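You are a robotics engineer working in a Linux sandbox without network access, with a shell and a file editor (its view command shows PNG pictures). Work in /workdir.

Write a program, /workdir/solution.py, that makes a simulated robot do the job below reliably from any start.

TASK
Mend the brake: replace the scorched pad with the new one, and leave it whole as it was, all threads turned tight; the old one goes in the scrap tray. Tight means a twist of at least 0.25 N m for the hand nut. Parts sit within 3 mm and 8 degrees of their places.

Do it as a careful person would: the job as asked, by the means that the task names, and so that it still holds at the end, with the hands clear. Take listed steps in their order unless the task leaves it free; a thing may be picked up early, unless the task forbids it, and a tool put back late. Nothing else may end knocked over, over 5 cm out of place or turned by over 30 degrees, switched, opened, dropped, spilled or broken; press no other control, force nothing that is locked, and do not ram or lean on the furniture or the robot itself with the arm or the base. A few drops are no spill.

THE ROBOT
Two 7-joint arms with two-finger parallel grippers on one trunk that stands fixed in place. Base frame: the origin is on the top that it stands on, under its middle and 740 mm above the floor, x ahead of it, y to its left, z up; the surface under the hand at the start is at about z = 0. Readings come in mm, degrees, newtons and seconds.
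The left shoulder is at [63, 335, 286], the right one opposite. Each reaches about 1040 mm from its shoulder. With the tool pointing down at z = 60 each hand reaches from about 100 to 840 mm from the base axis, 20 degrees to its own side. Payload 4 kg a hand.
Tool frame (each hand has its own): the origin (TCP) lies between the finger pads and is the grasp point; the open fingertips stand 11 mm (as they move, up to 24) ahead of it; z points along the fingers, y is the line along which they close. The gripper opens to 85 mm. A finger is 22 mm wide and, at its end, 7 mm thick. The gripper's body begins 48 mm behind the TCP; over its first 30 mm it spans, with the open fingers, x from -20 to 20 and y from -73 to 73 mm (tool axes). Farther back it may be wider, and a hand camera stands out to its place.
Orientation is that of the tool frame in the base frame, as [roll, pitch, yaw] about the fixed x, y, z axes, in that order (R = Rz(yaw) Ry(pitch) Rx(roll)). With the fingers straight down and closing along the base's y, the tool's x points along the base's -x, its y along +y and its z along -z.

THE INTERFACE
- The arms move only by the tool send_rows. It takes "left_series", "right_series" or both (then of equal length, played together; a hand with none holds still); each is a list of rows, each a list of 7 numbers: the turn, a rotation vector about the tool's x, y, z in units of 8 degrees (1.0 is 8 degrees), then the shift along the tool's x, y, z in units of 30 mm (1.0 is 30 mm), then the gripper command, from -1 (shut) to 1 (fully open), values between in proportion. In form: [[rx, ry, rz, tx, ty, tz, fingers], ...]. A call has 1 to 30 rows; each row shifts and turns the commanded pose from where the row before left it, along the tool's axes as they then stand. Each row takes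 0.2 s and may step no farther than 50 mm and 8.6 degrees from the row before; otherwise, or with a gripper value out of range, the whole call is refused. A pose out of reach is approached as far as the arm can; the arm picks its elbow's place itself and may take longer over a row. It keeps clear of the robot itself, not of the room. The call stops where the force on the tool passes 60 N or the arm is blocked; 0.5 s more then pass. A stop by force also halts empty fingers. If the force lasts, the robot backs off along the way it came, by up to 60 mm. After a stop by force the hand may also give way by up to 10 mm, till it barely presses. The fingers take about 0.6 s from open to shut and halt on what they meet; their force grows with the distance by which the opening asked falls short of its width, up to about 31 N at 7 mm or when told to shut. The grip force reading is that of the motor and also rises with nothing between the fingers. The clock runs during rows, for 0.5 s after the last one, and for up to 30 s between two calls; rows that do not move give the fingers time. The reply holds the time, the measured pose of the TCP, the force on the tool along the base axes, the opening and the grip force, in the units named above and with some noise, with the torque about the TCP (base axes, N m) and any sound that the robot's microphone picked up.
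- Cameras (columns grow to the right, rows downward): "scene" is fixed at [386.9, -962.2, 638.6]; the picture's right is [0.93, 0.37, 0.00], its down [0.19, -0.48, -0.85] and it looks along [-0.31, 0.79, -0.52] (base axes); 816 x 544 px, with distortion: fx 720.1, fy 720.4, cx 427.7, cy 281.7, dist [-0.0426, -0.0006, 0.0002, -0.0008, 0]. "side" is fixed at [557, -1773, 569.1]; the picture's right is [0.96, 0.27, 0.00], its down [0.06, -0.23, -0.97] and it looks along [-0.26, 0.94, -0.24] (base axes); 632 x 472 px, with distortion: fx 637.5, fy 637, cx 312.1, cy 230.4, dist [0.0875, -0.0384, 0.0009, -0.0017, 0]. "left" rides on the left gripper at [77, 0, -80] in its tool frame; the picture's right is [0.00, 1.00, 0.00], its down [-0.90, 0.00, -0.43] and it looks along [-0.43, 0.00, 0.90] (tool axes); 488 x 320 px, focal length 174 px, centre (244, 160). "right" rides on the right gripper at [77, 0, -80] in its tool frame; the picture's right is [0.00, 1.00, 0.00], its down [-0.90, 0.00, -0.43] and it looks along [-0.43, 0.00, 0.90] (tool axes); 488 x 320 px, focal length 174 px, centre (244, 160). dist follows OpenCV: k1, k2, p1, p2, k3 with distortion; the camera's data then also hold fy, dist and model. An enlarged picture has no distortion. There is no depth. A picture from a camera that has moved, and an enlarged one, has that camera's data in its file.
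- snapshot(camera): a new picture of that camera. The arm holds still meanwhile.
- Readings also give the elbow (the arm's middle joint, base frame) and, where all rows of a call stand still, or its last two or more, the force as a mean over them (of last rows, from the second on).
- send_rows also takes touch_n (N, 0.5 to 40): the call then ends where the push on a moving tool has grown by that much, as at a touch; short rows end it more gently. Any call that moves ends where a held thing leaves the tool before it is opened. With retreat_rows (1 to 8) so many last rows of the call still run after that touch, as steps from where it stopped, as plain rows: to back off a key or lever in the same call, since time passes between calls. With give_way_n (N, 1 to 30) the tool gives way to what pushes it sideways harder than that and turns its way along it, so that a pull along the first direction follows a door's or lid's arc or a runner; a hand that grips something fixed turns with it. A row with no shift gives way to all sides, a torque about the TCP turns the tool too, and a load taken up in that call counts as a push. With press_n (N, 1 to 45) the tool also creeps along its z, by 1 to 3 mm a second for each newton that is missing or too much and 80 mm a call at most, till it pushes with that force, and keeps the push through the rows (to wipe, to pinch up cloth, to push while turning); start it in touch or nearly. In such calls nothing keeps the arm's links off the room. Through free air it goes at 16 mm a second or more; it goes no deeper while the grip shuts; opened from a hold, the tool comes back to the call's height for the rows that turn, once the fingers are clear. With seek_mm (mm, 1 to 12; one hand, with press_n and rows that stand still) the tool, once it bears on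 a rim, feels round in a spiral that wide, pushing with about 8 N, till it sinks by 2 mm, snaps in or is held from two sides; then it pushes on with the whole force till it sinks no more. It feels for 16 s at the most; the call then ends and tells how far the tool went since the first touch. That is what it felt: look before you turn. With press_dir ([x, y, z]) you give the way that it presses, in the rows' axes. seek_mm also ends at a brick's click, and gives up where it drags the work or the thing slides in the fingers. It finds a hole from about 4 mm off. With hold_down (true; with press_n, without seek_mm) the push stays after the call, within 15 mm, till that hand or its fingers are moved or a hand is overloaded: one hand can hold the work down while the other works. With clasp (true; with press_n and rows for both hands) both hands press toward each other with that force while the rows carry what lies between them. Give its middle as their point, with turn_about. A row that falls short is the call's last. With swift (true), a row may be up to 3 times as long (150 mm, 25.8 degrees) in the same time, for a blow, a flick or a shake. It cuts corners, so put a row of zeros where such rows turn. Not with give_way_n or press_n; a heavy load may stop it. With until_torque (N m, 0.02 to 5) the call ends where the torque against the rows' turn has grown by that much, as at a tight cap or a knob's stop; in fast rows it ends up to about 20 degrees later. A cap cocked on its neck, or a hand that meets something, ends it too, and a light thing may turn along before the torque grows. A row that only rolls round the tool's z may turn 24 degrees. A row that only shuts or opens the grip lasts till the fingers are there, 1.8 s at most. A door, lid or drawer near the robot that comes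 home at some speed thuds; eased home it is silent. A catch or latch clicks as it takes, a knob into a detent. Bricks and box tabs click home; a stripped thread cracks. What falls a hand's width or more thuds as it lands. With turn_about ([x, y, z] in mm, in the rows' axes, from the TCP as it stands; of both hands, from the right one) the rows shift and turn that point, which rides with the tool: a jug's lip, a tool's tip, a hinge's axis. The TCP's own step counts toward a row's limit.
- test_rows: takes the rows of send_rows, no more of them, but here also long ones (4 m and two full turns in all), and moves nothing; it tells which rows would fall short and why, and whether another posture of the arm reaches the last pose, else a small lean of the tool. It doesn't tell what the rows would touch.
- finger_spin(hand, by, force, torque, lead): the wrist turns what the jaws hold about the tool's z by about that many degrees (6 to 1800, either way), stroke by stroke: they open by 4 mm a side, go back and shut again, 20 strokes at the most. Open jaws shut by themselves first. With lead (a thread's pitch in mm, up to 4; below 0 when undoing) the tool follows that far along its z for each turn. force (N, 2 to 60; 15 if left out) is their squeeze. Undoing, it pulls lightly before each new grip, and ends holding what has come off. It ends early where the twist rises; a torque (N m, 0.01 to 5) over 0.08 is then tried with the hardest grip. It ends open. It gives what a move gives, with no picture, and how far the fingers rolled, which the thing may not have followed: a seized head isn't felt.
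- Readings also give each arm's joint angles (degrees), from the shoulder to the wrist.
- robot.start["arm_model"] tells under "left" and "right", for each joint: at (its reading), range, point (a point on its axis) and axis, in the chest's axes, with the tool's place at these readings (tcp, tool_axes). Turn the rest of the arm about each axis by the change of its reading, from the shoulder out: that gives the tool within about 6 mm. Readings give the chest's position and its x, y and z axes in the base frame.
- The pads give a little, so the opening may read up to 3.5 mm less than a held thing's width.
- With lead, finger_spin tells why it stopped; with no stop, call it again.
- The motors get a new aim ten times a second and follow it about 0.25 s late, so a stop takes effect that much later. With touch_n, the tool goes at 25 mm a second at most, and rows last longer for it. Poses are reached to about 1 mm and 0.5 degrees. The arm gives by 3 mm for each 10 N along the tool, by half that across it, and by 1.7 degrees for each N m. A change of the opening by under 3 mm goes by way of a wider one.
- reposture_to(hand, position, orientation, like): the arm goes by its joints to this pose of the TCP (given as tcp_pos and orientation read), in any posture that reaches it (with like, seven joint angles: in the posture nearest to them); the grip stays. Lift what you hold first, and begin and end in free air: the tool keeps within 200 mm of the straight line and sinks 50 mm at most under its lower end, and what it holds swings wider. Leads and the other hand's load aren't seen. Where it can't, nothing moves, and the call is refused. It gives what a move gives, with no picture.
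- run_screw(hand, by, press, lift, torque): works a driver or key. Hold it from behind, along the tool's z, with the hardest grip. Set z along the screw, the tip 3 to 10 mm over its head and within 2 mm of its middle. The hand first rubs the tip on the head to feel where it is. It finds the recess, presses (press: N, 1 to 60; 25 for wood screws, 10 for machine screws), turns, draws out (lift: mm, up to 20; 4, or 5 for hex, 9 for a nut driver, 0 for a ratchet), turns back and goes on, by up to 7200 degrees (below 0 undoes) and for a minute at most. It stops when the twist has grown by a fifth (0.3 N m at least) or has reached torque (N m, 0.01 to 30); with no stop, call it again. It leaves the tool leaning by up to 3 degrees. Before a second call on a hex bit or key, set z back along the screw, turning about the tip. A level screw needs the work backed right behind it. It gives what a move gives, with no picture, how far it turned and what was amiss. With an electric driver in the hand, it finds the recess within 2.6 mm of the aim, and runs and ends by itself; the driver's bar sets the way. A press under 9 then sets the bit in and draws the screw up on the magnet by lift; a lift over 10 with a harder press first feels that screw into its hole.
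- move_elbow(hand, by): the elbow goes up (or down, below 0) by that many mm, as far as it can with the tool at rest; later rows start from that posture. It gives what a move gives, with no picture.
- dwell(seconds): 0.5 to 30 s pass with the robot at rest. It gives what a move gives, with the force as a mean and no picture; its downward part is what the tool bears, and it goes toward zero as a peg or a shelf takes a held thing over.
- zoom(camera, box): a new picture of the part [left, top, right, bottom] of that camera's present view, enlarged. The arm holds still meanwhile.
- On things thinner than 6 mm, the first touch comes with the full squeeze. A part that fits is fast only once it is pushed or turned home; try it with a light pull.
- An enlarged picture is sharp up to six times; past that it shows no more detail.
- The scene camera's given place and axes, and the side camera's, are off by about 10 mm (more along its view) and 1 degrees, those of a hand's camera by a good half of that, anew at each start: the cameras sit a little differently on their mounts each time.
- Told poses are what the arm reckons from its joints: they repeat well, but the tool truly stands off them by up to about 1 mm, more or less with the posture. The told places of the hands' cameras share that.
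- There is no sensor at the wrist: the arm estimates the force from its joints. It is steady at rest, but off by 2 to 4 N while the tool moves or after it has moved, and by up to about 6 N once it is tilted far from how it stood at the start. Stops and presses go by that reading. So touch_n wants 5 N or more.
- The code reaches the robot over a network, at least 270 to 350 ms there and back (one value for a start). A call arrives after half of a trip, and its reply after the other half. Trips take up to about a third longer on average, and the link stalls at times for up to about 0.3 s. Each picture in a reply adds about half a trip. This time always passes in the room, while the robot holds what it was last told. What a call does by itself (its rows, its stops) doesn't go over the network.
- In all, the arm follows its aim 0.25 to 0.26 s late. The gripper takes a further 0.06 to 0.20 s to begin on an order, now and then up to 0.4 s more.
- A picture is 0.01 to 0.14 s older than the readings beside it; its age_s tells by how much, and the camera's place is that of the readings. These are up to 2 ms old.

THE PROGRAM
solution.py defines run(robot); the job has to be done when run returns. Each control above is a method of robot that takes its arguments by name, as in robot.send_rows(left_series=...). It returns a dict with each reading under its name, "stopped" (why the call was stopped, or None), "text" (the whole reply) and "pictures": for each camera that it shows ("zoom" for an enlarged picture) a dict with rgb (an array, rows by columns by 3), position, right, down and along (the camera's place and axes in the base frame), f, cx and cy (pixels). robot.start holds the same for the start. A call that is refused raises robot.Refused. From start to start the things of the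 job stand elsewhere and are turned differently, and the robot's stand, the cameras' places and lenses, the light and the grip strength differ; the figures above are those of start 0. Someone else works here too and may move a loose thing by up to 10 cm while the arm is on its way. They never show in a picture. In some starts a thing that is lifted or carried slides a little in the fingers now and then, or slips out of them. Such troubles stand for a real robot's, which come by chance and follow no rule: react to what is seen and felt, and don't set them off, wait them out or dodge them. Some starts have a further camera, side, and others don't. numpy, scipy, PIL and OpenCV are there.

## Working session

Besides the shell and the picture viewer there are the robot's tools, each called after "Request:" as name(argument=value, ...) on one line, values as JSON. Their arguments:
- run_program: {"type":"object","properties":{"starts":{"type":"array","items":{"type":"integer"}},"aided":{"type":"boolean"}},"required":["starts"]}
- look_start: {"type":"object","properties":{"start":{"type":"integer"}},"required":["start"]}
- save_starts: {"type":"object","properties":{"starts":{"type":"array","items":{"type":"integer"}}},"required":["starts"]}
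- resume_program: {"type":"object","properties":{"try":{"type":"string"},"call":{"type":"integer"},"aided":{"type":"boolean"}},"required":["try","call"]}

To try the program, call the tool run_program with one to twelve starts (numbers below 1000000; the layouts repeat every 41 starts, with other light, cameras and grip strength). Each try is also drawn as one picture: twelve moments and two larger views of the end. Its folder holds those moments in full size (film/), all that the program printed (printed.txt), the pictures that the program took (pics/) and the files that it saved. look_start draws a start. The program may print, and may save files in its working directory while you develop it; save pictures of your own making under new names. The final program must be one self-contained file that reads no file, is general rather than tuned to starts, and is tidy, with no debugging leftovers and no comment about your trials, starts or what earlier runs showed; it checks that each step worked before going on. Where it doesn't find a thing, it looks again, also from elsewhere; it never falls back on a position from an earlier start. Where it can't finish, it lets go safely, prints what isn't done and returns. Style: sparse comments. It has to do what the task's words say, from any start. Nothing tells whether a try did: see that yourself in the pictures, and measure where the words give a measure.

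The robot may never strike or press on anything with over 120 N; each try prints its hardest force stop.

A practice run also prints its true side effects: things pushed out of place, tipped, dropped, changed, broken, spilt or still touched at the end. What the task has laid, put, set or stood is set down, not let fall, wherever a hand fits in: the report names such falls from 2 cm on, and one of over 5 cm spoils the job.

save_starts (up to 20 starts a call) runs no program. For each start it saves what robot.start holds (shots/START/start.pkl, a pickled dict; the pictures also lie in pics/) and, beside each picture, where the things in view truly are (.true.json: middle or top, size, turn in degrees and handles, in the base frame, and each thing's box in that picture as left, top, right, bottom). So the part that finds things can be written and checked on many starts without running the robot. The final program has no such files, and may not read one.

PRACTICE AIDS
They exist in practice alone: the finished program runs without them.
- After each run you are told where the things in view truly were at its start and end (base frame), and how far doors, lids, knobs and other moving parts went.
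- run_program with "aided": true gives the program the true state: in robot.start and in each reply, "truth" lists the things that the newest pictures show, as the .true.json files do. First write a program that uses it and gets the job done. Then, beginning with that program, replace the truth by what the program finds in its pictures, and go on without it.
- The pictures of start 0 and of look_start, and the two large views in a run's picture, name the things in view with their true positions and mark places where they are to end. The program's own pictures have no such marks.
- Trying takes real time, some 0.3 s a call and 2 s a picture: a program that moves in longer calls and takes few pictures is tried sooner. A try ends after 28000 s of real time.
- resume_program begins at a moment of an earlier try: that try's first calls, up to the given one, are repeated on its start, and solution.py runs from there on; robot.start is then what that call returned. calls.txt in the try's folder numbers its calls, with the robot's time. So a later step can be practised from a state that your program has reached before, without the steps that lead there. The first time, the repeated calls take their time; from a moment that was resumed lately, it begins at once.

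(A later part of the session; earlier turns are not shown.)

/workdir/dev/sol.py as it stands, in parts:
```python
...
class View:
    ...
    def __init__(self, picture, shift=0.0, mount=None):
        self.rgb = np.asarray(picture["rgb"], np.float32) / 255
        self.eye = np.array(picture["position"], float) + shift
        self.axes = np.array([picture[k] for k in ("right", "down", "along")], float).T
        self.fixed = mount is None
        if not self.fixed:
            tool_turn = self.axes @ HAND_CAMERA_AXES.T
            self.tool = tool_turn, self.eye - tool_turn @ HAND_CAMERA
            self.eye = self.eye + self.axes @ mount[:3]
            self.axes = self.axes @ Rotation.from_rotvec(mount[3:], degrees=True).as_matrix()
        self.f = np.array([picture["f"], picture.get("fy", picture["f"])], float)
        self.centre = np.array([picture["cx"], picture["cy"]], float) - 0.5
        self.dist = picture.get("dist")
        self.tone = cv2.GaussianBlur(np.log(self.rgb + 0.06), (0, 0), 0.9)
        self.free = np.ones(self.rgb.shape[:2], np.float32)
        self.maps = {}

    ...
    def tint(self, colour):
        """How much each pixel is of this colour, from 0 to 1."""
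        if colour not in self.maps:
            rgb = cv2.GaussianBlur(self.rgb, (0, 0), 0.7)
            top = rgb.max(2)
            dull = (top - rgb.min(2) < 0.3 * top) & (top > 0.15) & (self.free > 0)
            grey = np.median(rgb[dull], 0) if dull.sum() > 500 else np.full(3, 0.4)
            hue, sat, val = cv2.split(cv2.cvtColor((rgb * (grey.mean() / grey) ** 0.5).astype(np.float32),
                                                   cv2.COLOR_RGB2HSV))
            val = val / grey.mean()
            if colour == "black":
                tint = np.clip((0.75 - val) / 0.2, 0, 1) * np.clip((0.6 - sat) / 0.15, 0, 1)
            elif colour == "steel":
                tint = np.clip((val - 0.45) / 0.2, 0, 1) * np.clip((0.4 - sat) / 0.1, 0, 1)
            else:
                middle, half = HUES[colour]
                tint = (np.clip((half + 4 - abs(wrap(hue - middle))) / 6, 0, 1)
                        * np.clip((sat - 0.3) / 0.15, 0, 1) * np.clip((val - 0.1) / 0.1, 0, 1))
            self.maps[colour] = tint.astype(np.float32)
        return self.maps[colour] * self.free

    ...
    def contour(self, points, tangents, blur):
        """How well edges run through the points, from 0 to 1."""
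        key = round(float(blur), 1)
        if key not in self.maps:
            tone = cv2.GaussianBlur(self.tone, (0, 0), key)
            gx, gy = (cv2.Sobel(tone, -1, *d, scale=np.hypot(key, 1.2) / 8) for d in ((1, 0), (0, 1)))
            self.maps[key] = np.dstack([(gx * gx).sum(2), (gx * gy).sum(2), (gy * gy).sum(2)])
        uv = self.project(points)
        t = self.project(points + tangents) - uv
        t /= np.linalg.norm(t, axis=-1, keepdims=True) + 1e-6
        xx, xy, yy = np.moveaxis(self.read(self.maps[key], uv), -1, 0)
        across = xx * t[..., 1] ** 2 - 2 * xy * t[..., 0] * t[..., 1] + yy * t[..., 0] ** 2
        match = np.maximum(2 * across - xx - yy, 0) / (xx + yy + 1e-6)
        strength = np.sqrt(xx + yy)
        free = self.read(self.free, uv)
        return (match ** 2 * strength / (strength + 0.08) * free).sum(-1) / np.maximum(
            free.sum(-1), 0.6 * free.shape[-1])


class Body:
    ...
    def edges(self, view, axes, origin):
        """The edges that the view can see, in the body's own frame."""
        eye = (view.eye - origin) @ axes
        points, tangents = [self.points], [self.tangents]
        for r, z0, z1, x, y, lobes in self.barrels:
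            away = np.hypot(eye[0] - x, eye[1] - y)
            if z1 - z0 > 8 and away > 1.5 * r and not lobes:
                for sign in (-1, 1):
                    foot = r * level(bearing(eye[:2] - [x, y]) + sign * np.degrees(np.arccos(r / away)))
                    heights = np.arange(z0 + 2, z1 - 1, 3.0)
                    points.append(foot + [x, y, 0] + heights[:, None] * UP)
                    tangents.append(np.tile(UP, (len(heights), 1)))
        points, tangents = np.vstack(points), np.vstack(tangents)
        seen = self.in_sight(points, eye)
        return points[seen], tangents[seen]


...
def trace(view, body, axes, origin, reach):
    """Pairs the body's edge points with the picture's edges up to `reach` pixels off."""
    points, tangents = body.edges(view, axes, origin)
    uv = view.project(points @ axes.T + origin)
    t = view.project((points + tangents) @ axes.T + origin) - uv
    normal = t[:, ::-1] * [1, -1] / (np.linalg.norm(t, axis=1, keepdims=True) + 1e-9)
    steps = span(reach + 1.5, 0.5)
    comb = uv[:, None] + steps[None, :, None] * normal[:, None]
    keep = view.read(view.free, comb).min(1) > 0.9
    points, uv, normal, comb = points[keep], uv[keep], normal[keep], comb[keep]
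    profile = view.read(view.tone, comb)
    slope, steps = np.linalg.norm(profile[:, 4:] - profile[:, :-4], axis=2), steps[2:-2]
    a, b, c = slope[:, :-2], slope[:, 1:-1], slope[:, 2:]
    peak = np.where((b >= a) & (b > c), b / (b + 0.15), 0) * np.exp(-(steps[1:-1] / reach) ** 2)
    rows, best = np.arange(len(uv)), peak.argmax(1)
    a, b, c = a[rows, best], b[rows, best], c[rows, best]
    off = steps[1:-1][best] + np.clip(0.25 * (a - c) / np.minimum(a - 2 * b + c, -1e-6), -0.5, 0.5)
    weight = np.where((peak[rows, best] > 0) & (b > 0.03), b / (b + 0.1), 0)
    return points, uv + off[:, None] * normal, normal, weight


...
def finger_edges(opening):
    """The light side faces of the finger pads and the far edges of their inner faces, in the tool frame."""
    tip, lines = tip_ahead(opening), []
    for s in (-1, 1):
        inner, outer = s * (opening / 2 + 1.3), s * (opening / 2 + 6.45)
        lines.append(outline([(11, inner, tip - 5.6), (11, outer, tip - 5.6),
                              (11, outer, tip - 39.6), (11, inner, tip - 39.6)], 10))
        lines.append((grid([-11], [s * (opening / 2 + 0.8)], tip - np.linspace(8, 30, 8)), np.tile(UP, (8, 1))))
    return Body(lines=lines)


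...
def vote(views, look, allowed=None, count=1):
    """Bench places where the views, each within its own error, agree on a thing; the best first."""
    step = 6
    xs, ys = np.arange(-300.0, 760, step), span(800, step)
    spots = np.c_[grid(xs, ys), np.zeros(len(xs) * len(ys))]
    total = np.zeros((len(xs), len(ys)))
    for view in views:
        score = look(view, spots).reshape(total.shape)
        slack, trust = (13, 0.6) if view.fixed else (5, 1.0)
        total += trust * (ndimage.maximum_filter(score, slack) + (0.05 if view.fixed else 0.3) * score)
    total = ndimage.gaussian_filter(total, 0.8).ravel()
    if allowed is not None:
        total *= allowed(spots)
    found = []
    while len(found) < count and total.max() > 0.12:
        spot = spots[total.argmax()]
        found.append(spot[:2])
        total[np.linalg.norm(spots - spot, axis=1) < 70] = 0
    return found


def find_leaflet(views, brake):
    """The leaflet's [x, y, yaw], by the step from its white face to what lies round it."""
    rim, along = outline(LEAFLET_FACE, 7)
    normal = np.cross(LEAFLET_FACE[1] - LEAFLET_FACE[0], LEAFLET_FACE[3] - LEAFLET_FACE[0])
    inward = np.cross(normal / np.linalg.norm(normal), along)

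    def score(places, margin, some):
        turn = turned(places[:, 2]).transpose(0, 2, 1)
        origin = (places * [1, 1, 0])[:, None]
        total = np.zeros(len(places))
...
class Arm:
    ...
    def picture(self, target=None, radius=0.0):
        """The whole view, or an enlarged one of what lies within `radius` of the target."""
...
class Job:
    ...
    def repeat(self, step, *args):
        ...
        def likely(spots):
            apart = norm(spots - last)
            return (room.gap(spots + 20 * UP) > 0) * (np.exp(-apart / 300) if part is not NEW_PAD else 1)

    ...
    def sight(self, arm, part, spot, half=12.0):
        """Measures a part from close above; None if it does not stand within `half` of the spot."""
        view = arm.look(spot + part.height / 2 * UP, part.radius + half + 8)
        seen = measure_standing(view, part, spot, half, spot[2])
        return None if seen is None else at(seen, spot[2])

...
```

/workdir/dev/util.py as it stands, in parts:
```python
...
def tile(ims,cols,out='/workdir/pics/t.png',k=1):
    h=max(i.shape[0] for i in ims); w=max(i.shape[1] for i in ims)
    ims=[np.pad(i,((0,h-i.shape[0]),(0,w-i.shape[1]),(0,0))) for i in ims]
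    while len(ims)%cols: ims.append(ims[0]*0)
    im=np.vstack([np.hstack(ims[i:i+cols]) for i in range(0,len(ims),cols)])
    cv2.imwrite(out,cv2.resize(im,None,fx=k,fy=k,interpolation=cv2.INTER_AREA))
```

```bash
cd /workdir && cat > src/a_model.py <<'E'
"""Replace the scorched pad of the coil feed brake.

Lengths are in mm, angles in degrees. A tool pose is [x, y, z, heading, lean]: the heading is
where the hand's camera stands, the lean is about the closing line and raises that camera.
"""
import re
from dataclasses import dataclass
from itertools import islice

import cv2
import numpy as np
from scipy import ndimage
from scipy.optimize import least_squares
from scipy.spatial.transform import Rotation

UP = np.array([0.0, 0.0, 1.0])
OPEN, SHUT = 85.0, 0.0


class Trouble(Exception):
    """A step did not work."""


# ---------------------------------------------------------------- geometry

def wrap(angle):
    return (angle + 180.0) % 360.0 - 180.0


def norm(v):
    return np.linalg.norm(v, axis=-1)


def bearing(v):
    return np.degrees(np.arctan2(v[..., 1], v[..., 0]))


def level(angle):
    a = np.radians(angle)
    return np.stack([np.cos(a), np.sin(a), np.zeros_like(a)], -1)


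def at(xy, z=0.0):
    return np.array([xy[0], xy[1], z], float)


def turned(angle):
    return np.stack([level(angle), level(angle + 90.0), level(angle) * 0 + UP], -1)


def tipped(tilt, towards):
    return Rotation.from_euler("yz", [tilt, towards], degrees=True).as_matrix()


def rotation(vector):
    return Rotation.from_rotvec(vector, degrees=True).as_matrix()


def tool_axes(heading, lean):
    out, t = level(heading), np.radians(lean)[..., None]
    x = np.cos(t) * out + np.sin(t) * UP
    z = np.sin(t) * out - np.cos(t) * UP
    return np.stack([x, np.cross(z, x), z], -1)


def raised(pose, by):
    return pose + np.array([0, 0, by, 0, 0])


def grid(*axes):
    return np.stack(np.meshgrid(*axes, indexing="ij"), -1).reshape(-1, len(axes))


def span(half, step):
    n = int(round(half / step))
    return np.arange(-n, n + 1) * float(step)


def square(half, step, heights=(0.0,)):
    return grid(span(half, step), span(half, step), heights)


def circle(radius, z, n):
    return radius * level(np.arange(n) * 360.0 / n) + z * UP


def rectangle(half, z):
    return np.array([(sx * half[0], sy * half[1], z) for sx, sy in ((-1, -1), (1, -1), (1, 1), (-1, 1))])


def outline(corners, n):
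    """Points along the sides of a polygon, and the sides' directions."""
    a = np.array(corners, float)
    side = np.roll(a, -1, 0) - a
    points = a[:, None] + np.linspace(0.08, 0.92, n)[None, :, None] * side[:, None]
    return points.reshape(-1, 3), np.repeat(side / norm(side)[:, None], n, 0)


def in_base(points, place):
    """Points of a thing that stands on the bench at [x, y, yaw]."""
    return points @ turned(place[2]).T + at(place)


def in_thing(points, place):
    return (points - at(place)) @ turned(place[2])


# ---------------------------------------------------------------- the things

@dataclass(frozen=True)
class Part:
    name: str
    colour: str
    half: float         # half its height
    barrels: tuple      # (radius, bottom, top) about its middle, from the lowest up
    bore: float
    width: float        # between the shut fingers
    opening: float      # of the fingers round it
    depth: float        # how far the fingertips reach past its middle
    seat: float         # height of its middle in the brake
    lobes: int = 0

    @property
    def radius(self):
        return max(self.barrels)[0]

    @property
    def reversible(self):
        return len(self.barrels) == 1

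    def standoff(self, tilt):
        """Height of its middle over what it rests on."""
        t = np.radians(tilt)
        return self.half * abs(np.cos(t)) + self.radius * abs(np.sin(t))


NUT = Part("hand nut", "black", 9.0, ((14.0, -9, -5), (20.0, -5, 8.5)), 5.3, 41.5, 57.0, 6.5, 102.0, lobes=7)
COLLAR = Part("thrust collar", "brass", 5.0, ((19.6, -4.5, 4.5),), 10.7, 38.5, 54.0, 3.5, 88.0)
SPRING = Part("brake spring", "red", 10.0, ((17.2, -8, 8),), 10.8, 33.5, 50.0, 7.0, 73.0)
PLATE = Part("pressure plate", "steel", 10.5, ((60.0, -10.5, -5.5), (18.3, -5.5, 10.5)), 10.7, 36.5, 53.0, 3.5, 52.5)
OLD_PAD = Part("scorched pad", "black", 10.0, ((14.0, -9.5, 9.5),), 0.0, 28.0, 39.0, 0.0, 32.0)
NEW_PAD = Part("new pad", "orange", 10.0, ((14.0, -9.5, 9.5),), 0.0, 28.0, 39.0, 0.0, 32.0)
STACK = (PLATE, SPRING, COLLAR, NUT)

BASE_HALF, BASE_TOP = (85.0, 85.0), 10.0
DISC = (68.5, 10.0, 21.5)
SHAFT = ((10.0, 22.0, 89.0), (5.0, 89.0, 107.5))
POCKETS, PAD_TOP = circle(44.0, NEW_PAD.seat, 6), NEW_PAD.seat + NEW_PAD.half
PITCH, THREAD_START = 1.5, 111.0
TRAY_HALF, TRAY_RIM, TRAY_FLOOR = (60.0, 50.0), 30.0, 4.0
LEAFLET_HALF, LEAFLET_FOOT, LEAFLET_RIDGE, LEAFLET_TOP = 210.0, 96.5, 37.5, 265.0
LEAFLET_FACE = np.array([(-LEAFLET_HALF, -LEAFLET_FOOT, 0), (LEAFLET_HALF, -LEAFLET_FOOT, 0),
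                         (LEAFLET_HALF, LEAFLET_RIDGE, LEAFLET_TOP), (-LEAFLET_HALF, LEAFLET_RIDGE, LEAFLET_TOP)])
LEAFLET_SOLID = np.vstack([outline(LEAFLET_FACE, 9)[0], LEAFLET_FACE, rectangle((LEAFLET_HALF, LEAFLET_FOOT), 0)])


@dataclass
class Lie:
    """Where a part's middle is, and how far and which way its top is tipped."""
    middle: np.ndarray
    tilt: float = 0.0
    towards: float = 0.0

    @property
    def axes(self):
        return tipped(self.tilt, self.towards)


# ---------------------------------------------------------------- the hand

UPPER_ARM, FOREARM, WRIST = 421.0, 314.5, 309.6
HAND_CAMERA = np.array([77.0, 0.0, -80.0])
HAND_CAMERA_AXES = np.array([[0, 1, 0], [-0.9027, 0, -0.4304], [-0.4304, 0, 0.9027]]).T


def tip_ahead(opening):
    """How far the fingertips stand ahead of the TCP."""
    return np.sqrt(57.1 ** 2 - (opening / 2 - 5.3) ** 2) - 32.3


def finger_solids(opening):
    """Corners of the convex pieces of the gripper that its own camera sees, in the tool frame."""
    tip, y = tip_ahead(opening), opening / 2
    pieces = [grid([-38, 38], [-42, 42], [-70, -52]), grid([-20, 20], [-42, 42], [-70, -46])]
    for s in (-1, 1):
        pieces += [np.vstack([grid([-11.5, 11.5], [s * y, s * (y + 7.5)], [tip - 42, tip - 5]),
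                              grid([-8, 8], [s * y, s * (y + 7.5)], [tip - 1.5])]),
                   grid([-9, 9], [s * (y + 6), s * (y + 14)], [tip - 42, tip - 11]),
                   np.vstack([grid([-15, 15], [s * y, s * (y + 20)], [tip - 37]),
                              grid([-21, 21], [s * 5, s * 78], [-60])])]
    return pieces


def hand_balls(opening):
    """[x, y, z, radius] of balls that fill the wrist, the cameras and the gripper, in the tool frame."""
    tip, y = tip_ahead(opening), opening / 2
    balls = [(0, 0, z, 39) for z in range(-105, -270, -32)]
    balls += [(0, 0, -WRIST, 55), (0, 0, -66, 20), (82, 0, -92, 19), (85, 0, -112, 19), (55, 0, -100, 14),
              (-44, 0, -92, 13), (-44, 0, -114, 13), (58, 0, -152, 22)]
    for s in (-1, 1):
        balls += [(58, s * 28, -152, 22), (0, s * 25, -64, 21), (0, s * (40 + 0.14 * opening), -62, 21),
                  (0, s * (y + 12), tip - 48, 17), (0, s * (y + 7), tip - 29, 11)]
        for side in (-1, 1):
            balls += [(4 * side, s * (y + 7), tip - 16, 7.5), (6 * side, s * (y + 3.5), tip - 5, 5)]
    return np.array(balls, float)
E
cat > src/b_vision.py <<'E'


# ---------------------------------------------------------------- pictures

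HUES = {"red": (3, 11), "orange": (29, 9), "brass": (44, 9), "blue": (208, 20)}


class View:
    """One picture and the place of its camera."""

    def __init__(self, picture):
        self.rgb = np.asarray(picture["rgb"], np.float32) / 255
        self.eye = np.array(picture["position"], float)
        self.axes = np.array([picture[k] for k in ("right", "down", "along")], float).T
        self.f = np.array([picture["f"], picture.get("fy", picture["f"])], float)
        self.centre = np.array([picture["cx"], picture["cy"]], float) - 0.5
        self.dist = picture.get("dist")
        self.fixed = True
        self.tone = cv2.GaussianBlur(np.log(self.rgb + 0.06), (0, 0), 0.9)
        self.free = np.ones(self.rgb.shape[:2], np.float32)
        self.grey = self.own_grey()
        self.maps = {}

    def own_grey(self):
        top = self.rgb.max(2)
        dull = (top - self.rgb.min(2) < 0.3 * top) & (top > 0.15) & (self.free > 0)
        return np.median(self.rgb[dull], 0) if dull.sum() > 500 else np.full(3, 0.4)

    def project(self, points):
        d = (points - self.eye) @ self.axes
        xy = d[..., :2] / np.maximum(d[..., 2:], 1.0)
        if self.dist is not None:
            r2 = np.minimum((xy ** 2).sum(-1, keepdims=True), 1.5)
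            xy = xy * (1 + self.dist[0] * r2 + self.dist[1] * r2 ** 2)
        return np.clip(xy * self.f + self.centre, -9e3, 9e3)

    def scale(self, point):
        return self.f[0] / max((point - self.eye) @ self.axes[:, 2], 30.0)

    def hide(self, solid):
        solid = solid[(solid - self.eye) @ self.axes[:, 2] > 10]
        if len(solid) > 2:
            cv2.fillConvexPoly(self.free, cv2.convexHull(np.round(self.project(solid)).astype(np.int32)), 0)

    @staticmethod
    def read(image, uv):
        flat = uv.reshape(-1, 2).astype(np.float32)
        padded = np.resize(flat, (len(flat) // 1024 + 1, 1024, 2))
        got = cv2.remap(image, padded, None, cv2.INTER_LINEAR)
        return got.reshape(-1, *image.shape[2:])[:len(flat)].reshape(*uv.shape[:-1], *image.shape[2:])

    def tint(self, colour):
        """How much each pixel is of this colour, from 0 to 1."""
        if colour not in self.maps:
            rgb = cv2.GaussianBlur(self.rgb, (0, 0), 0.7) * (self.grey.mean() / self.grey) ** 0.5
            hue, sat, val = cv2.split(cv2.cvtColor(rgb.astype(np.float32), cv2.COLOR_RGB2HSV))
            val = val / self.grey.mean()
            if colour == "black":
                factors = [(0.85 - val) / 0.5, (0.65 - sat) / 0.15]
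            elif colour == "steel":
                factors = [(val - 0.35) / 0.2, (0.4 - sat) / 0.1]
            else:
                middle, half = HUES[colour]
                factors = [(half + 4 - abs(wrap(hue - middle))) / 6, (sat - 0.3) / 0.15, (val - 0.1) / 0.1]
            self.maps[colour] = np.clip(factors, 0, 1).prod(0).astype(np.float32)
        return self.maps[colour] * self.free

    def share(self, colour, points):
        """The share of this colour among the points in sight."""
        uv = self.project(points)
        return self.read(self.tint(colour), uv).mean(-1) / np.maximum(self.read(self.free, uv).mean(-1), 0.4)

    def contour(self, points, tangents, blur):
        """How well edges run through the points, from 0 to 1."""
        key = round(float(blur), 1)
        if key not in self.maps:
            tone = cv2.GaussianBlur(self.tone, (0, 0), key)
            gx, gy = (cv2.Sobel(tone, -1, *d, scale=np.hypot(key, 1.2) / 8) for d in ((1, 0), (0, 1)))
            self.maps[key] = np.dstack([(gx * gx).sum(2), (gx * gy).sum(2), (gy * gy).sum(2)])
        uv = self.project(points)
        t = self.project(points + tangents) - uv
        t /= norm(t)[..., None] + 1e-6
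        xx, xy, yy = np.moveaxis(self.read(self.maps[key], uv), -1, 0)
        across = xx * t[..., 1] ** 2 - 2 * xy * t[..., 0] * t[..., 1] + yy * t[..., 0] ** 2
        match = np.maximum(2 * across - xx - yy, 0) / (xx + yy + 1e-6)
        strength = np.sqrt(xx + yy)
        free = self.read(self.free, uv)
        return (match ** 2 * strength / (strength + 0.08) * free).sum(-1) / np.maximum(
            free.sum(-1), 0.6 * free.shape[-1])


class Body:
    """The edges of a thing made of upright barrels (radius, bottom, top, x, y, lobes), bores and lines."""

    def __init__(self, barrels=(), bores=(), lines=()):
        self.barrels = [(*barrel, 0, 0, 0)[:6] for barrel in barrels]
        points, tangents = [p for p, _ in lines], [t for _, t in lines]
        rims = [(r, z, x, y, lobes) for r, z0, z1, x, y, lobes in self.barrels for z in (z0, z1)]
        for r, z, x, y, lobes in rims + [(r, z, 0, 0, 0) for r, z in bores]:
            n = int(20 + r * 1.6)
            wave = bool(lobes) * np.cos(lobes * np.arange(n) * 2 * np.pi / n)
            ring = circle(1.0, 0.0, n) * (r + wave)[:, None] + [x, y, z]
            along = np.roll(ring, -1, 0) - np.roll(ring, 1, 0)
            points.append(ring)
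            tangents.append(along / norm(along)[:, None])
        self.points, self.tangents = np.vstack(points), np.vstack(tangents)

    def in_sight(self, points, eye):
        ray = eye - points
        rise = np.where(abs(ray[:, 2]) < 1e-3, 1e-3, ray[:, 2])
        seen = np.ones(len(points), bool)
        for r, z0, z1, x, y, lobes in self.barrels:
            t0, t1 = np.sort([(z - points[:, 2]) / rise for z in (z0 + 0.3, z1 - 0.3)], 0).clip(0, 1)
            off = points[:, :2] - [x, y]
            t = np.clip(-(off * ray[:, :2]).sum(1) / ((ray[:, :2] ** 2).sum(1) + 1e-6), t0, t1)
            seen &= (t1 <= t0) | (norm(off + t[:, None] * ray[:, :2]) > r - (1.3 if lobes else 0.2))
        return seen

    def edges(self, view, axes, origin):
        """The edges that the view can see, in the body's own frame."""
        eye = (view.eye - origin) @ axes
        points, tangents = [self.points], [self.tangents]
        for r, z0, z1, x, y, lobes in self.barrels:
            away = np.hypot(eye[0] - x, eye[1] - y)
            if z1 - z0 > 8 and away > 1.5 * r and not lobes:
                for sign in (-1, 1):
                    foot = r * level(bearing(eye[:2] - [x, y]) + sign * np.degrees(np.arccos(r / away)))
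                    heights = np.arange(z0 + 2, z1 - 1, 2.0)
                    points.append(foot + [x, y, 0] + heights[:, None] * UP)
                    tangents.append(np.tile(UP, (len(heights), 1)))
        points, tangents = np.vstack(points), np.vstack(tangents)
        seen = self.in_sight(points, eye)
        return points[seen], tangents[seen]


def body_of(part):
    barrels = [(r, z0, z1, 0, 0, part.lobes * (r == part.radius)) for r, z0, z1 in part.barrels]
    return Body(barrels, [(part.bore, z) for z in (barrels[0][1], barrels[-1][2]) if part.bore])


def finger_edges(opening):
    """The light side faces of the finger pads and the far edges of their inner faces, in the tool frame."""
    tip, lines = tip_ahead(opening), []
    for s in (-1, 1):
        inner, outer = s * (opening / 2 + 1.3), s * (opening / 2 + 6.45)
        lines.append(outline([(11, inner, tip - 5.6), (11, outer, tip - 5.6),
                              (11, outer, tip - 39.6), (11, inner, tip - 39.6)], 10))
        lines.append((grid([-11], [s * (opening / 2 + 0.8)], tip - np.linspace(8, 30, 8)), np.tile(UP, (8, 1))))
    return Body(lines=lines)


WHOLE_BRAKE = Body([DISC] + [(r, z0 + part.seat, z1 + part.seat) for part in STACK for r, z0, z1 in part.barrels],
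                   [(NUT.bore, NUT.seat + NUT.half)], [outline(rectangle(BASE_HALF, BASE_TOP - 0.5), 22)])
OPEN_BRAKE = Body([DISC, *SHAFT] + [(NEW_PAD.radius, z - 2, PAD_TOP - 0.5, x, y) for x, y, z in POCKETS])
TRAY = Body(lines=[outline(rectangle(TRAY_HALF, TRAY_RIM), 16)])
LEAFLET = Body(lines=[outline(LEAFLET_FACE, 40)])


# ---------------------------------------------------------------- matching edges

def search(views, body, turns, origins, step):
    """How well the body's edges show, for each turn and each origin."""
    scores, centre = np.zeros((len(turns), len(origins))), origins.mean(0)
    for view in views:
        blur = np.clip(0.5 * step * view.scale(centre), 0.8, 6)
        for score, axes in zip(scores, turns):
            points, tangents = body.edges(view, axes, centre)
            some = slice(None, None, len(points) // 140 + 1)
            score += view.contour(points[some] @ axes.T + origins[:, None], tangents[some] @ axes.T, blur)
    return scores / len(views)


def best_pose(views, body, turns, origins, step):
    turn, origin = divmod(search(views, body, turns, origins, step).argmax(), len(origins))
    return turns[turn], origins[origin]


def trace(view, body, axes, origin, reach):
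    """Pairs the body's edge points with the picture's edges up to `reach` pixels off."""
    points, tangents = body.edges(view, axes, origin)
    uv = view.project(points @ axes.T + origin)
    t = view.project((points + tangents) @ axes.T + origin) - uv
    normal = t[:, ::-1] * [1, -1] / (norm(t)[:, None] + 1e-9)
    steps = span(reach + 1.5, 0.5)
    comb = uv[:, None] + steps[None, :, None] * normal[:, None]
    keep = view.read(view.free, comb).min(1) > 0.9
    points, uv, normal, comb = points[keep], uv[keep], normal[keep], comb[keep]
    profile = view.read(view.tone, comb)
    slope, steps = norm(profile[:, 4:] - profile[:, :-4]), steps[3:-3]
    a, b, c = slope[:, :-2], slope[:, 1:-1], slope[:, 2:]
    peak = np.where((b >= a) & (b > c), b / (b + 0.15), 0) * np.exp(-(steps / reach) ** 2)
    rows, best = np.arange(len(uv)), peak.argmax(1)
    a, b, c = a[rows, best], b[rows, best], c[rows, best]
    off = steps[best] + np.clip(0.25 * (a - c) / np.minimum(a - 2 * b + c, -1e-6), -0.5, 0.5)
    weight = np.where((peak[rows, best] > 0) & (b > 0.03), b / (b + 0.1), 0)
    return points, uv + off[:, None] * normal, normal, weight


FLAT, TUMBLING = np.array([10, 10, 0, 0, 0, 10]), np.array([10, 10, 10, 20, 20, 20])


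def fit(views, body, axes, origin, freedom, reaches=(7, 4, 2.5, 2.5)):
    """Draws a pose onto the edges, within a freedom of shift and turn; gives it and the share of edges met."""
    def pose(x):
        return rotation(x[3:] * freedom[3:]) @ axes, origin + x[:3] * freedom[:3]

    def misfits(x):
        turn, place = pose(x)
        return np.concatenate([((view.project(points @ turn.T + place) - target) * normal).sum(1) * weight
                               for view, (points, target, normal, weight) in zip(views, traced)] + [0.5 * x])

    x = np.zeros(6)
    for reach in reaches:
        traced = [trace(view, body, *pose(x), reach) for view in views]
        x = least_squares(misfits, x, loss="cauchy", f_scale=reach / 5, max_nfev=20).x
    weights = np.concatenate([pairs[3] for pairs in traced])
    met = abs(misfits(x)[:-6]) < 1.3 * weights
    return (*pose(x), met.sum() / max(len(met), 30 * len(views)))


def align(view, body, near, half, step, yaws):
    """The [x, y, yaw] of a body that stands on the bench, and the share of edges met."""
    pose = best_pose([view], body, turned(yaws), square(half, step) + at(near), step)
    axes, origin, met = fit([view], body, *pose, FLAT)
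    return at(origin, bearing(axes[:, 0])), met


class HandCamera:
    """A hand's camera, with its true place in the tool frame."""

    def __init__(self, picture, tcp):
        self.axes, self.eye, self.greys = HAND_CAMERA_AXES, HAND_CAMERA, []
        self.f, self.size = picture["f"], np.array(np.shape(picture["rgb"])[1::-1])
        self.shift = tcp - self.told_tool(View(picture))[1]

    @staticmethod
    def told_tool(view):
        axes = view.axes @ HAND_CAMERA_AXES.T
        return axes, view.eye - axes @ HAND_CAMERA

    def view(self, picture, opening):
        view = View(picture)
        axes, tcp = self.told_tool(view)
        view.axes, view.eye, view.fixed = axes @ self.axes, tcp + self.shift + axes @ self.eye, False
        for solid in finger_solids(opening):
            view.hide(solid @ axes.T + tcp + self.shift)
        if picture["f"] < 1.01 * self.f or not self.greys:
            self.greys.append(view.own_grey())
        view.grey = np.median(self.greys, 0)
        return view

    def box(self, point, radius):
        """The part of the picture that shows what lies within `radius` of a point in the tool frame."""
        d = (point - self.eye) @ self.axes
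        scale = self.f / max(d[2], 30.0)
        half = self.size / 2 * np.clip(2 * radius * scale / self.size[1], 1 / 6, 1)
        middle = np.clip(self.size / 2 + d[:2] * scale, half, self.size - half)
        return [int(v) for v in np.r_[middle - half, middle + half]]

    def calibrate(self, picture, opening):
        """Finds the camera's place from where it sees the fingers."""
        view, body = View(picture), finger_edges(opening)
        axes, tcp = self.told_tool(view)
        for half, step in ((18, 1.5), (3, 0.6)):
            shifts = square(half, step, span(1.2 * half, 2 * step)) @ view.axes.T
            tcp = best_pose([view], body, [axes], tcp + shifts, step)[1]
        axes, tcp, met = fit([view], body, axes, tcp, np.array([9, 9, 9, 0.3, 0.3, 0.3]), (7, 5, 3, 2.5))
        if met > 0.6:
            self.axes, self.eye = axes.T @ view.axes, axes.T @ (view.eye - tcp)


# ---------------------------------------------------------------- finding things

def patch(radius, z):
    return np.vstack([circle(radius, z, 8), circle(radius / 2, z, 4)])


def core(part):
    """Points inside a part's widest barrel."""
    radius, bottom, top = max(part.barrels)
    return circle((radius + part.bore) / 2, (bottom + top) / 2, 10)


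def brake_look(view, spots):
    def share(colour, points):
        return view.share(colour, spots[:, None] + points)
    blue = share("blue", circle(66, 19, 24)) - share("blue", np.vstack([circle(100, 5, 12), circle(25, 47, 6)]))
    stack = sum(share(part.colour, circle(part.radius * 0.8, part.seat, 6)) for part in STACK[1:])
    return np.maximum(blue, 0) * (1 + stack) / 2


def tray_look(view, spots):
    inside, around = (view.share("red", spots[:, None] + points) for points in (patch(42, 20), circle(92, 20, 12)))
    return np.maximum(inside - around, 0) ** 2


def part_look(part):
    def look(view, spots):
        middles = spots[:, None] + part.half * UP
        if part is PLATE:
            rim = circle(part.radius, part.barrels[0][2], 24)
            return view.contour(middles + rim, np.cross(UP, rim) / part.radius, 1.5) ** 2
        sectors = view.share(part.colour, middles[:, None] + circle(part.radius + 18, 0, 12).reshape(6, 2, 3))
        return np.maximum(view.share(part.colour, middles + core(part)) - np.sort(sectors)[:, -2], 0)
    return look


def vote(views, look, likely=None, count=1):
    """Bench places where the views, each within its own error, agree on a thing; the best first."""
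    xs, ys = np.arange(-300.0, 760, 6), span(800, 6)
    spots = grid(xs, ys, [0.0])
    total = np.zeros((len(xs), len(ys)))
    for view in views:
        score = look(view, spots).reshape(total.shape)
        slack, trust, peak = (13, 0.6, 0.05) if view.fixed else (5, 1.0, 0.3)
        total += trust * (ndimage.maximum_filter(score, slack) + peak * score)
    total = ndimage.gaussian_filter(total, 0.8).ravel() * (likely(spots) if likely else 1)
    found = []
    while len(found) < count and total.max() > 0.12:
        found.append(spots[total.argmax()])
        total[norm(spots - found[-1]) < 70] = 0
    return found


def find_leaflet(views, brake):
    """The leaflet's [x, y, yaw], by the step from its white face to what lies round it."""
    rim, along = outline(LEAFLET_FACE, 7)
    normal = np.cross(LEAFLET_FACE[1] - LEAFLET_FACE[0], LEAFLET_FACE[3] - LEAFLET_FACE[0])
    inward = np.cross(normal / norm(normal), along)

    def score(places, margin, some):
        turn = turned(places[:, 2]).transpose(0, 2, 1)
        origin = (places * [1, 1, 0])[:, None]
        total = np.zeros(len(places))
        for view in some:
            pale = np.log(cv2.GaussianBlur(cv2.dilate(view.rgb.min(2), np.ones((3, 3))), (0, 0), 1) + 0.06)
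            white = np.percentile(pale, 97)
            inner, outer = (view.project((rim + s * margin * inward) @ turn + origin) for s in (1, -1))
            seen = view.read(view.free, inner) * view.read(view.free, outer)
            face = view.read(pale, inner)
            step = np.clip(face - view.read(pale, outer), -0.15, 0.4)
            total += (seen * np.where(step > 0, step * np.clip((face - white + 0.5) / 0.3, 0, 1), step)).mean(1)
        return total

    places = square(480, 24, np.arange(0.0, 360, 7.5))
    facing = (places * level(places[:, 2] + 90)).sum(1) > 130
    places = places[facing] + at(brake)
    coarse = np.concatenate([score(some, 26, views) for some in np.array_split(places, 8)])
    places = (places[np.argsort(-coarse)[:25], None] + square(16, 8, span(4, 2))).reshape(-1, 3)
    places = places[score(places, 14, views).argmax()] + square(28, 4, span(4, 1))
    close = [view for view in views if not view.fixed]
    best = places[(score(places, 7, close) + 0.3 * score(places, 12, views)).argmax()]
    axes, origin, _ = fit(close, LEAFLET, turned(best[2]), at(best), np.array([5, 5, 0, 0, 0, 2]), (3, 2))
    return at(origin, bearing(axes[:, 0]))


def bench_reach(views, brake, side, known):
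    """How far the bench is seen to go on from the brake, to one side, beyond the points known to be on it."""
    out, across = level(brake[2] + side), level(brake[2] + side + 90)
    known = known - at(brake)
    offsets = np.arange((known @ out).max(), (known @ out).max() + 450, 6)
    along = np.linspace(max((known @ across).min(), -350), min((known @ across).max(), 350), 50)
    lines = at(brake) + offsets[:, None, None] * out + along[:, None] * across
    in_sight, edge = np.zeros((2, len(offsets)), bool)
    for view in views:
        inner, outer = (view.project(lines + s * out) for s in (-10, 10))
        seen = view.read(view.free, inner) * view.read(view.free, outer) > 0.99
        steps = view.read(view.tone, inner) - view.read(view.tone, outer)
        for i in np.flatnonzero(seen.sum(1) >= 20):
            in_sight[i] = True
            edge[i] |= norm(np.median(steps[i, seen[i]], 0)) > 0.2
    return offsets[np.argmax(np.r_[(edge | ~in_sight)[:-1], True])]


def measure(views, part, turns, middles, step, freedom, starts):
    """The pose among these, made exact, at which the views show the part; None if they don't."""
    body, found = body_of(part), []

    def colour(axes, places):
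        return np.mean([view.share(part.colour, places[..., None, :] + core(part) @ axes.T) for view in views], 0)

    scores = search(views, body, turns, middles, step) * [0.2 + colour(axes, middles) for axes in turns]
    spins = turned(np.arange(max(part.lobes, 1)) * 360.0 / max(part.lobes, 1) ** 2)
    for turn in np.argsort(-scores.max(1))[:starts]:
        axes, middle, _ = fit(views, body, turns[turn], middles[scores[turn].argmax()], freedom, (7, 4))
        axes, middle = best_pose(views, body, axes @ spins, middle + square(1, 1), 1)
        axes, middle, met = fit(views, body, axes, middle, freedom, (4, 2.5, 2.5))
        found.append((met * min(colour(axes, middle) / 0.5, 1), axes, middle))
    merit, axes, middle = max(found, key=lambda entry: entry[0])
    return (axes, middle) if merit > 0.5 else None


def measure_shifted(view, part, lie, half):
    """The lie of a part that has at most been shifted by `half`; None if it is not there."""
    step = np.clip(half / 10, 2.0, 4.0)
    pose = measure([view], part, [lie.axes], square(half, step) + lie.middle, step, FLAT, 1)
    return pose and Lie(pose[1], lie.tilt, lie.towards)


def measure_tumbled(views, part, middles):
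    """The lie of a part that may have any tilt; None if it is not at these middles."""
    steepest = 20 if part is PLATE else 90 if part.reversible else 180
    turns = [tipped(tilt, towards) for tilt in np.linspace(0, steepest, max(steepest // 22, 2) + 1)
             for towards in np.linspace(0, 360, int(1 + 16 * np.sin(np.radians(tilt)) ** 0.7), endpoint=False)]
    if part is not PLATE:
        ball = np.vstack([core(part), core(part)[:, ::-1]]) * 0.8
        filled = np.min([view.share(part.colour, middles[:, None] + ball) for view in views], 0)
        middles = middles[np.argsort(-filled)[:900]]
    pose = measure(views, part, turns, middles, 4.0, TUMBLING, 6)
    if pose is None:
        return None
    axis, middle = pose[0][:, 2], pose[1]
    axis = -axis if part.reversible and axis[2] < 0 else axis
    tilt = np.degrees(np.arccos(np.clip(axis[2], -1, 1)))
    if tilt > (4 if part is PLATE else 8):
        return Lie(middle, tilt, bearing(axis))
    return Lie(at(middle, part.half) if middle[2] < part.half + 3 else middle)
E
```

```text
(no output)
```

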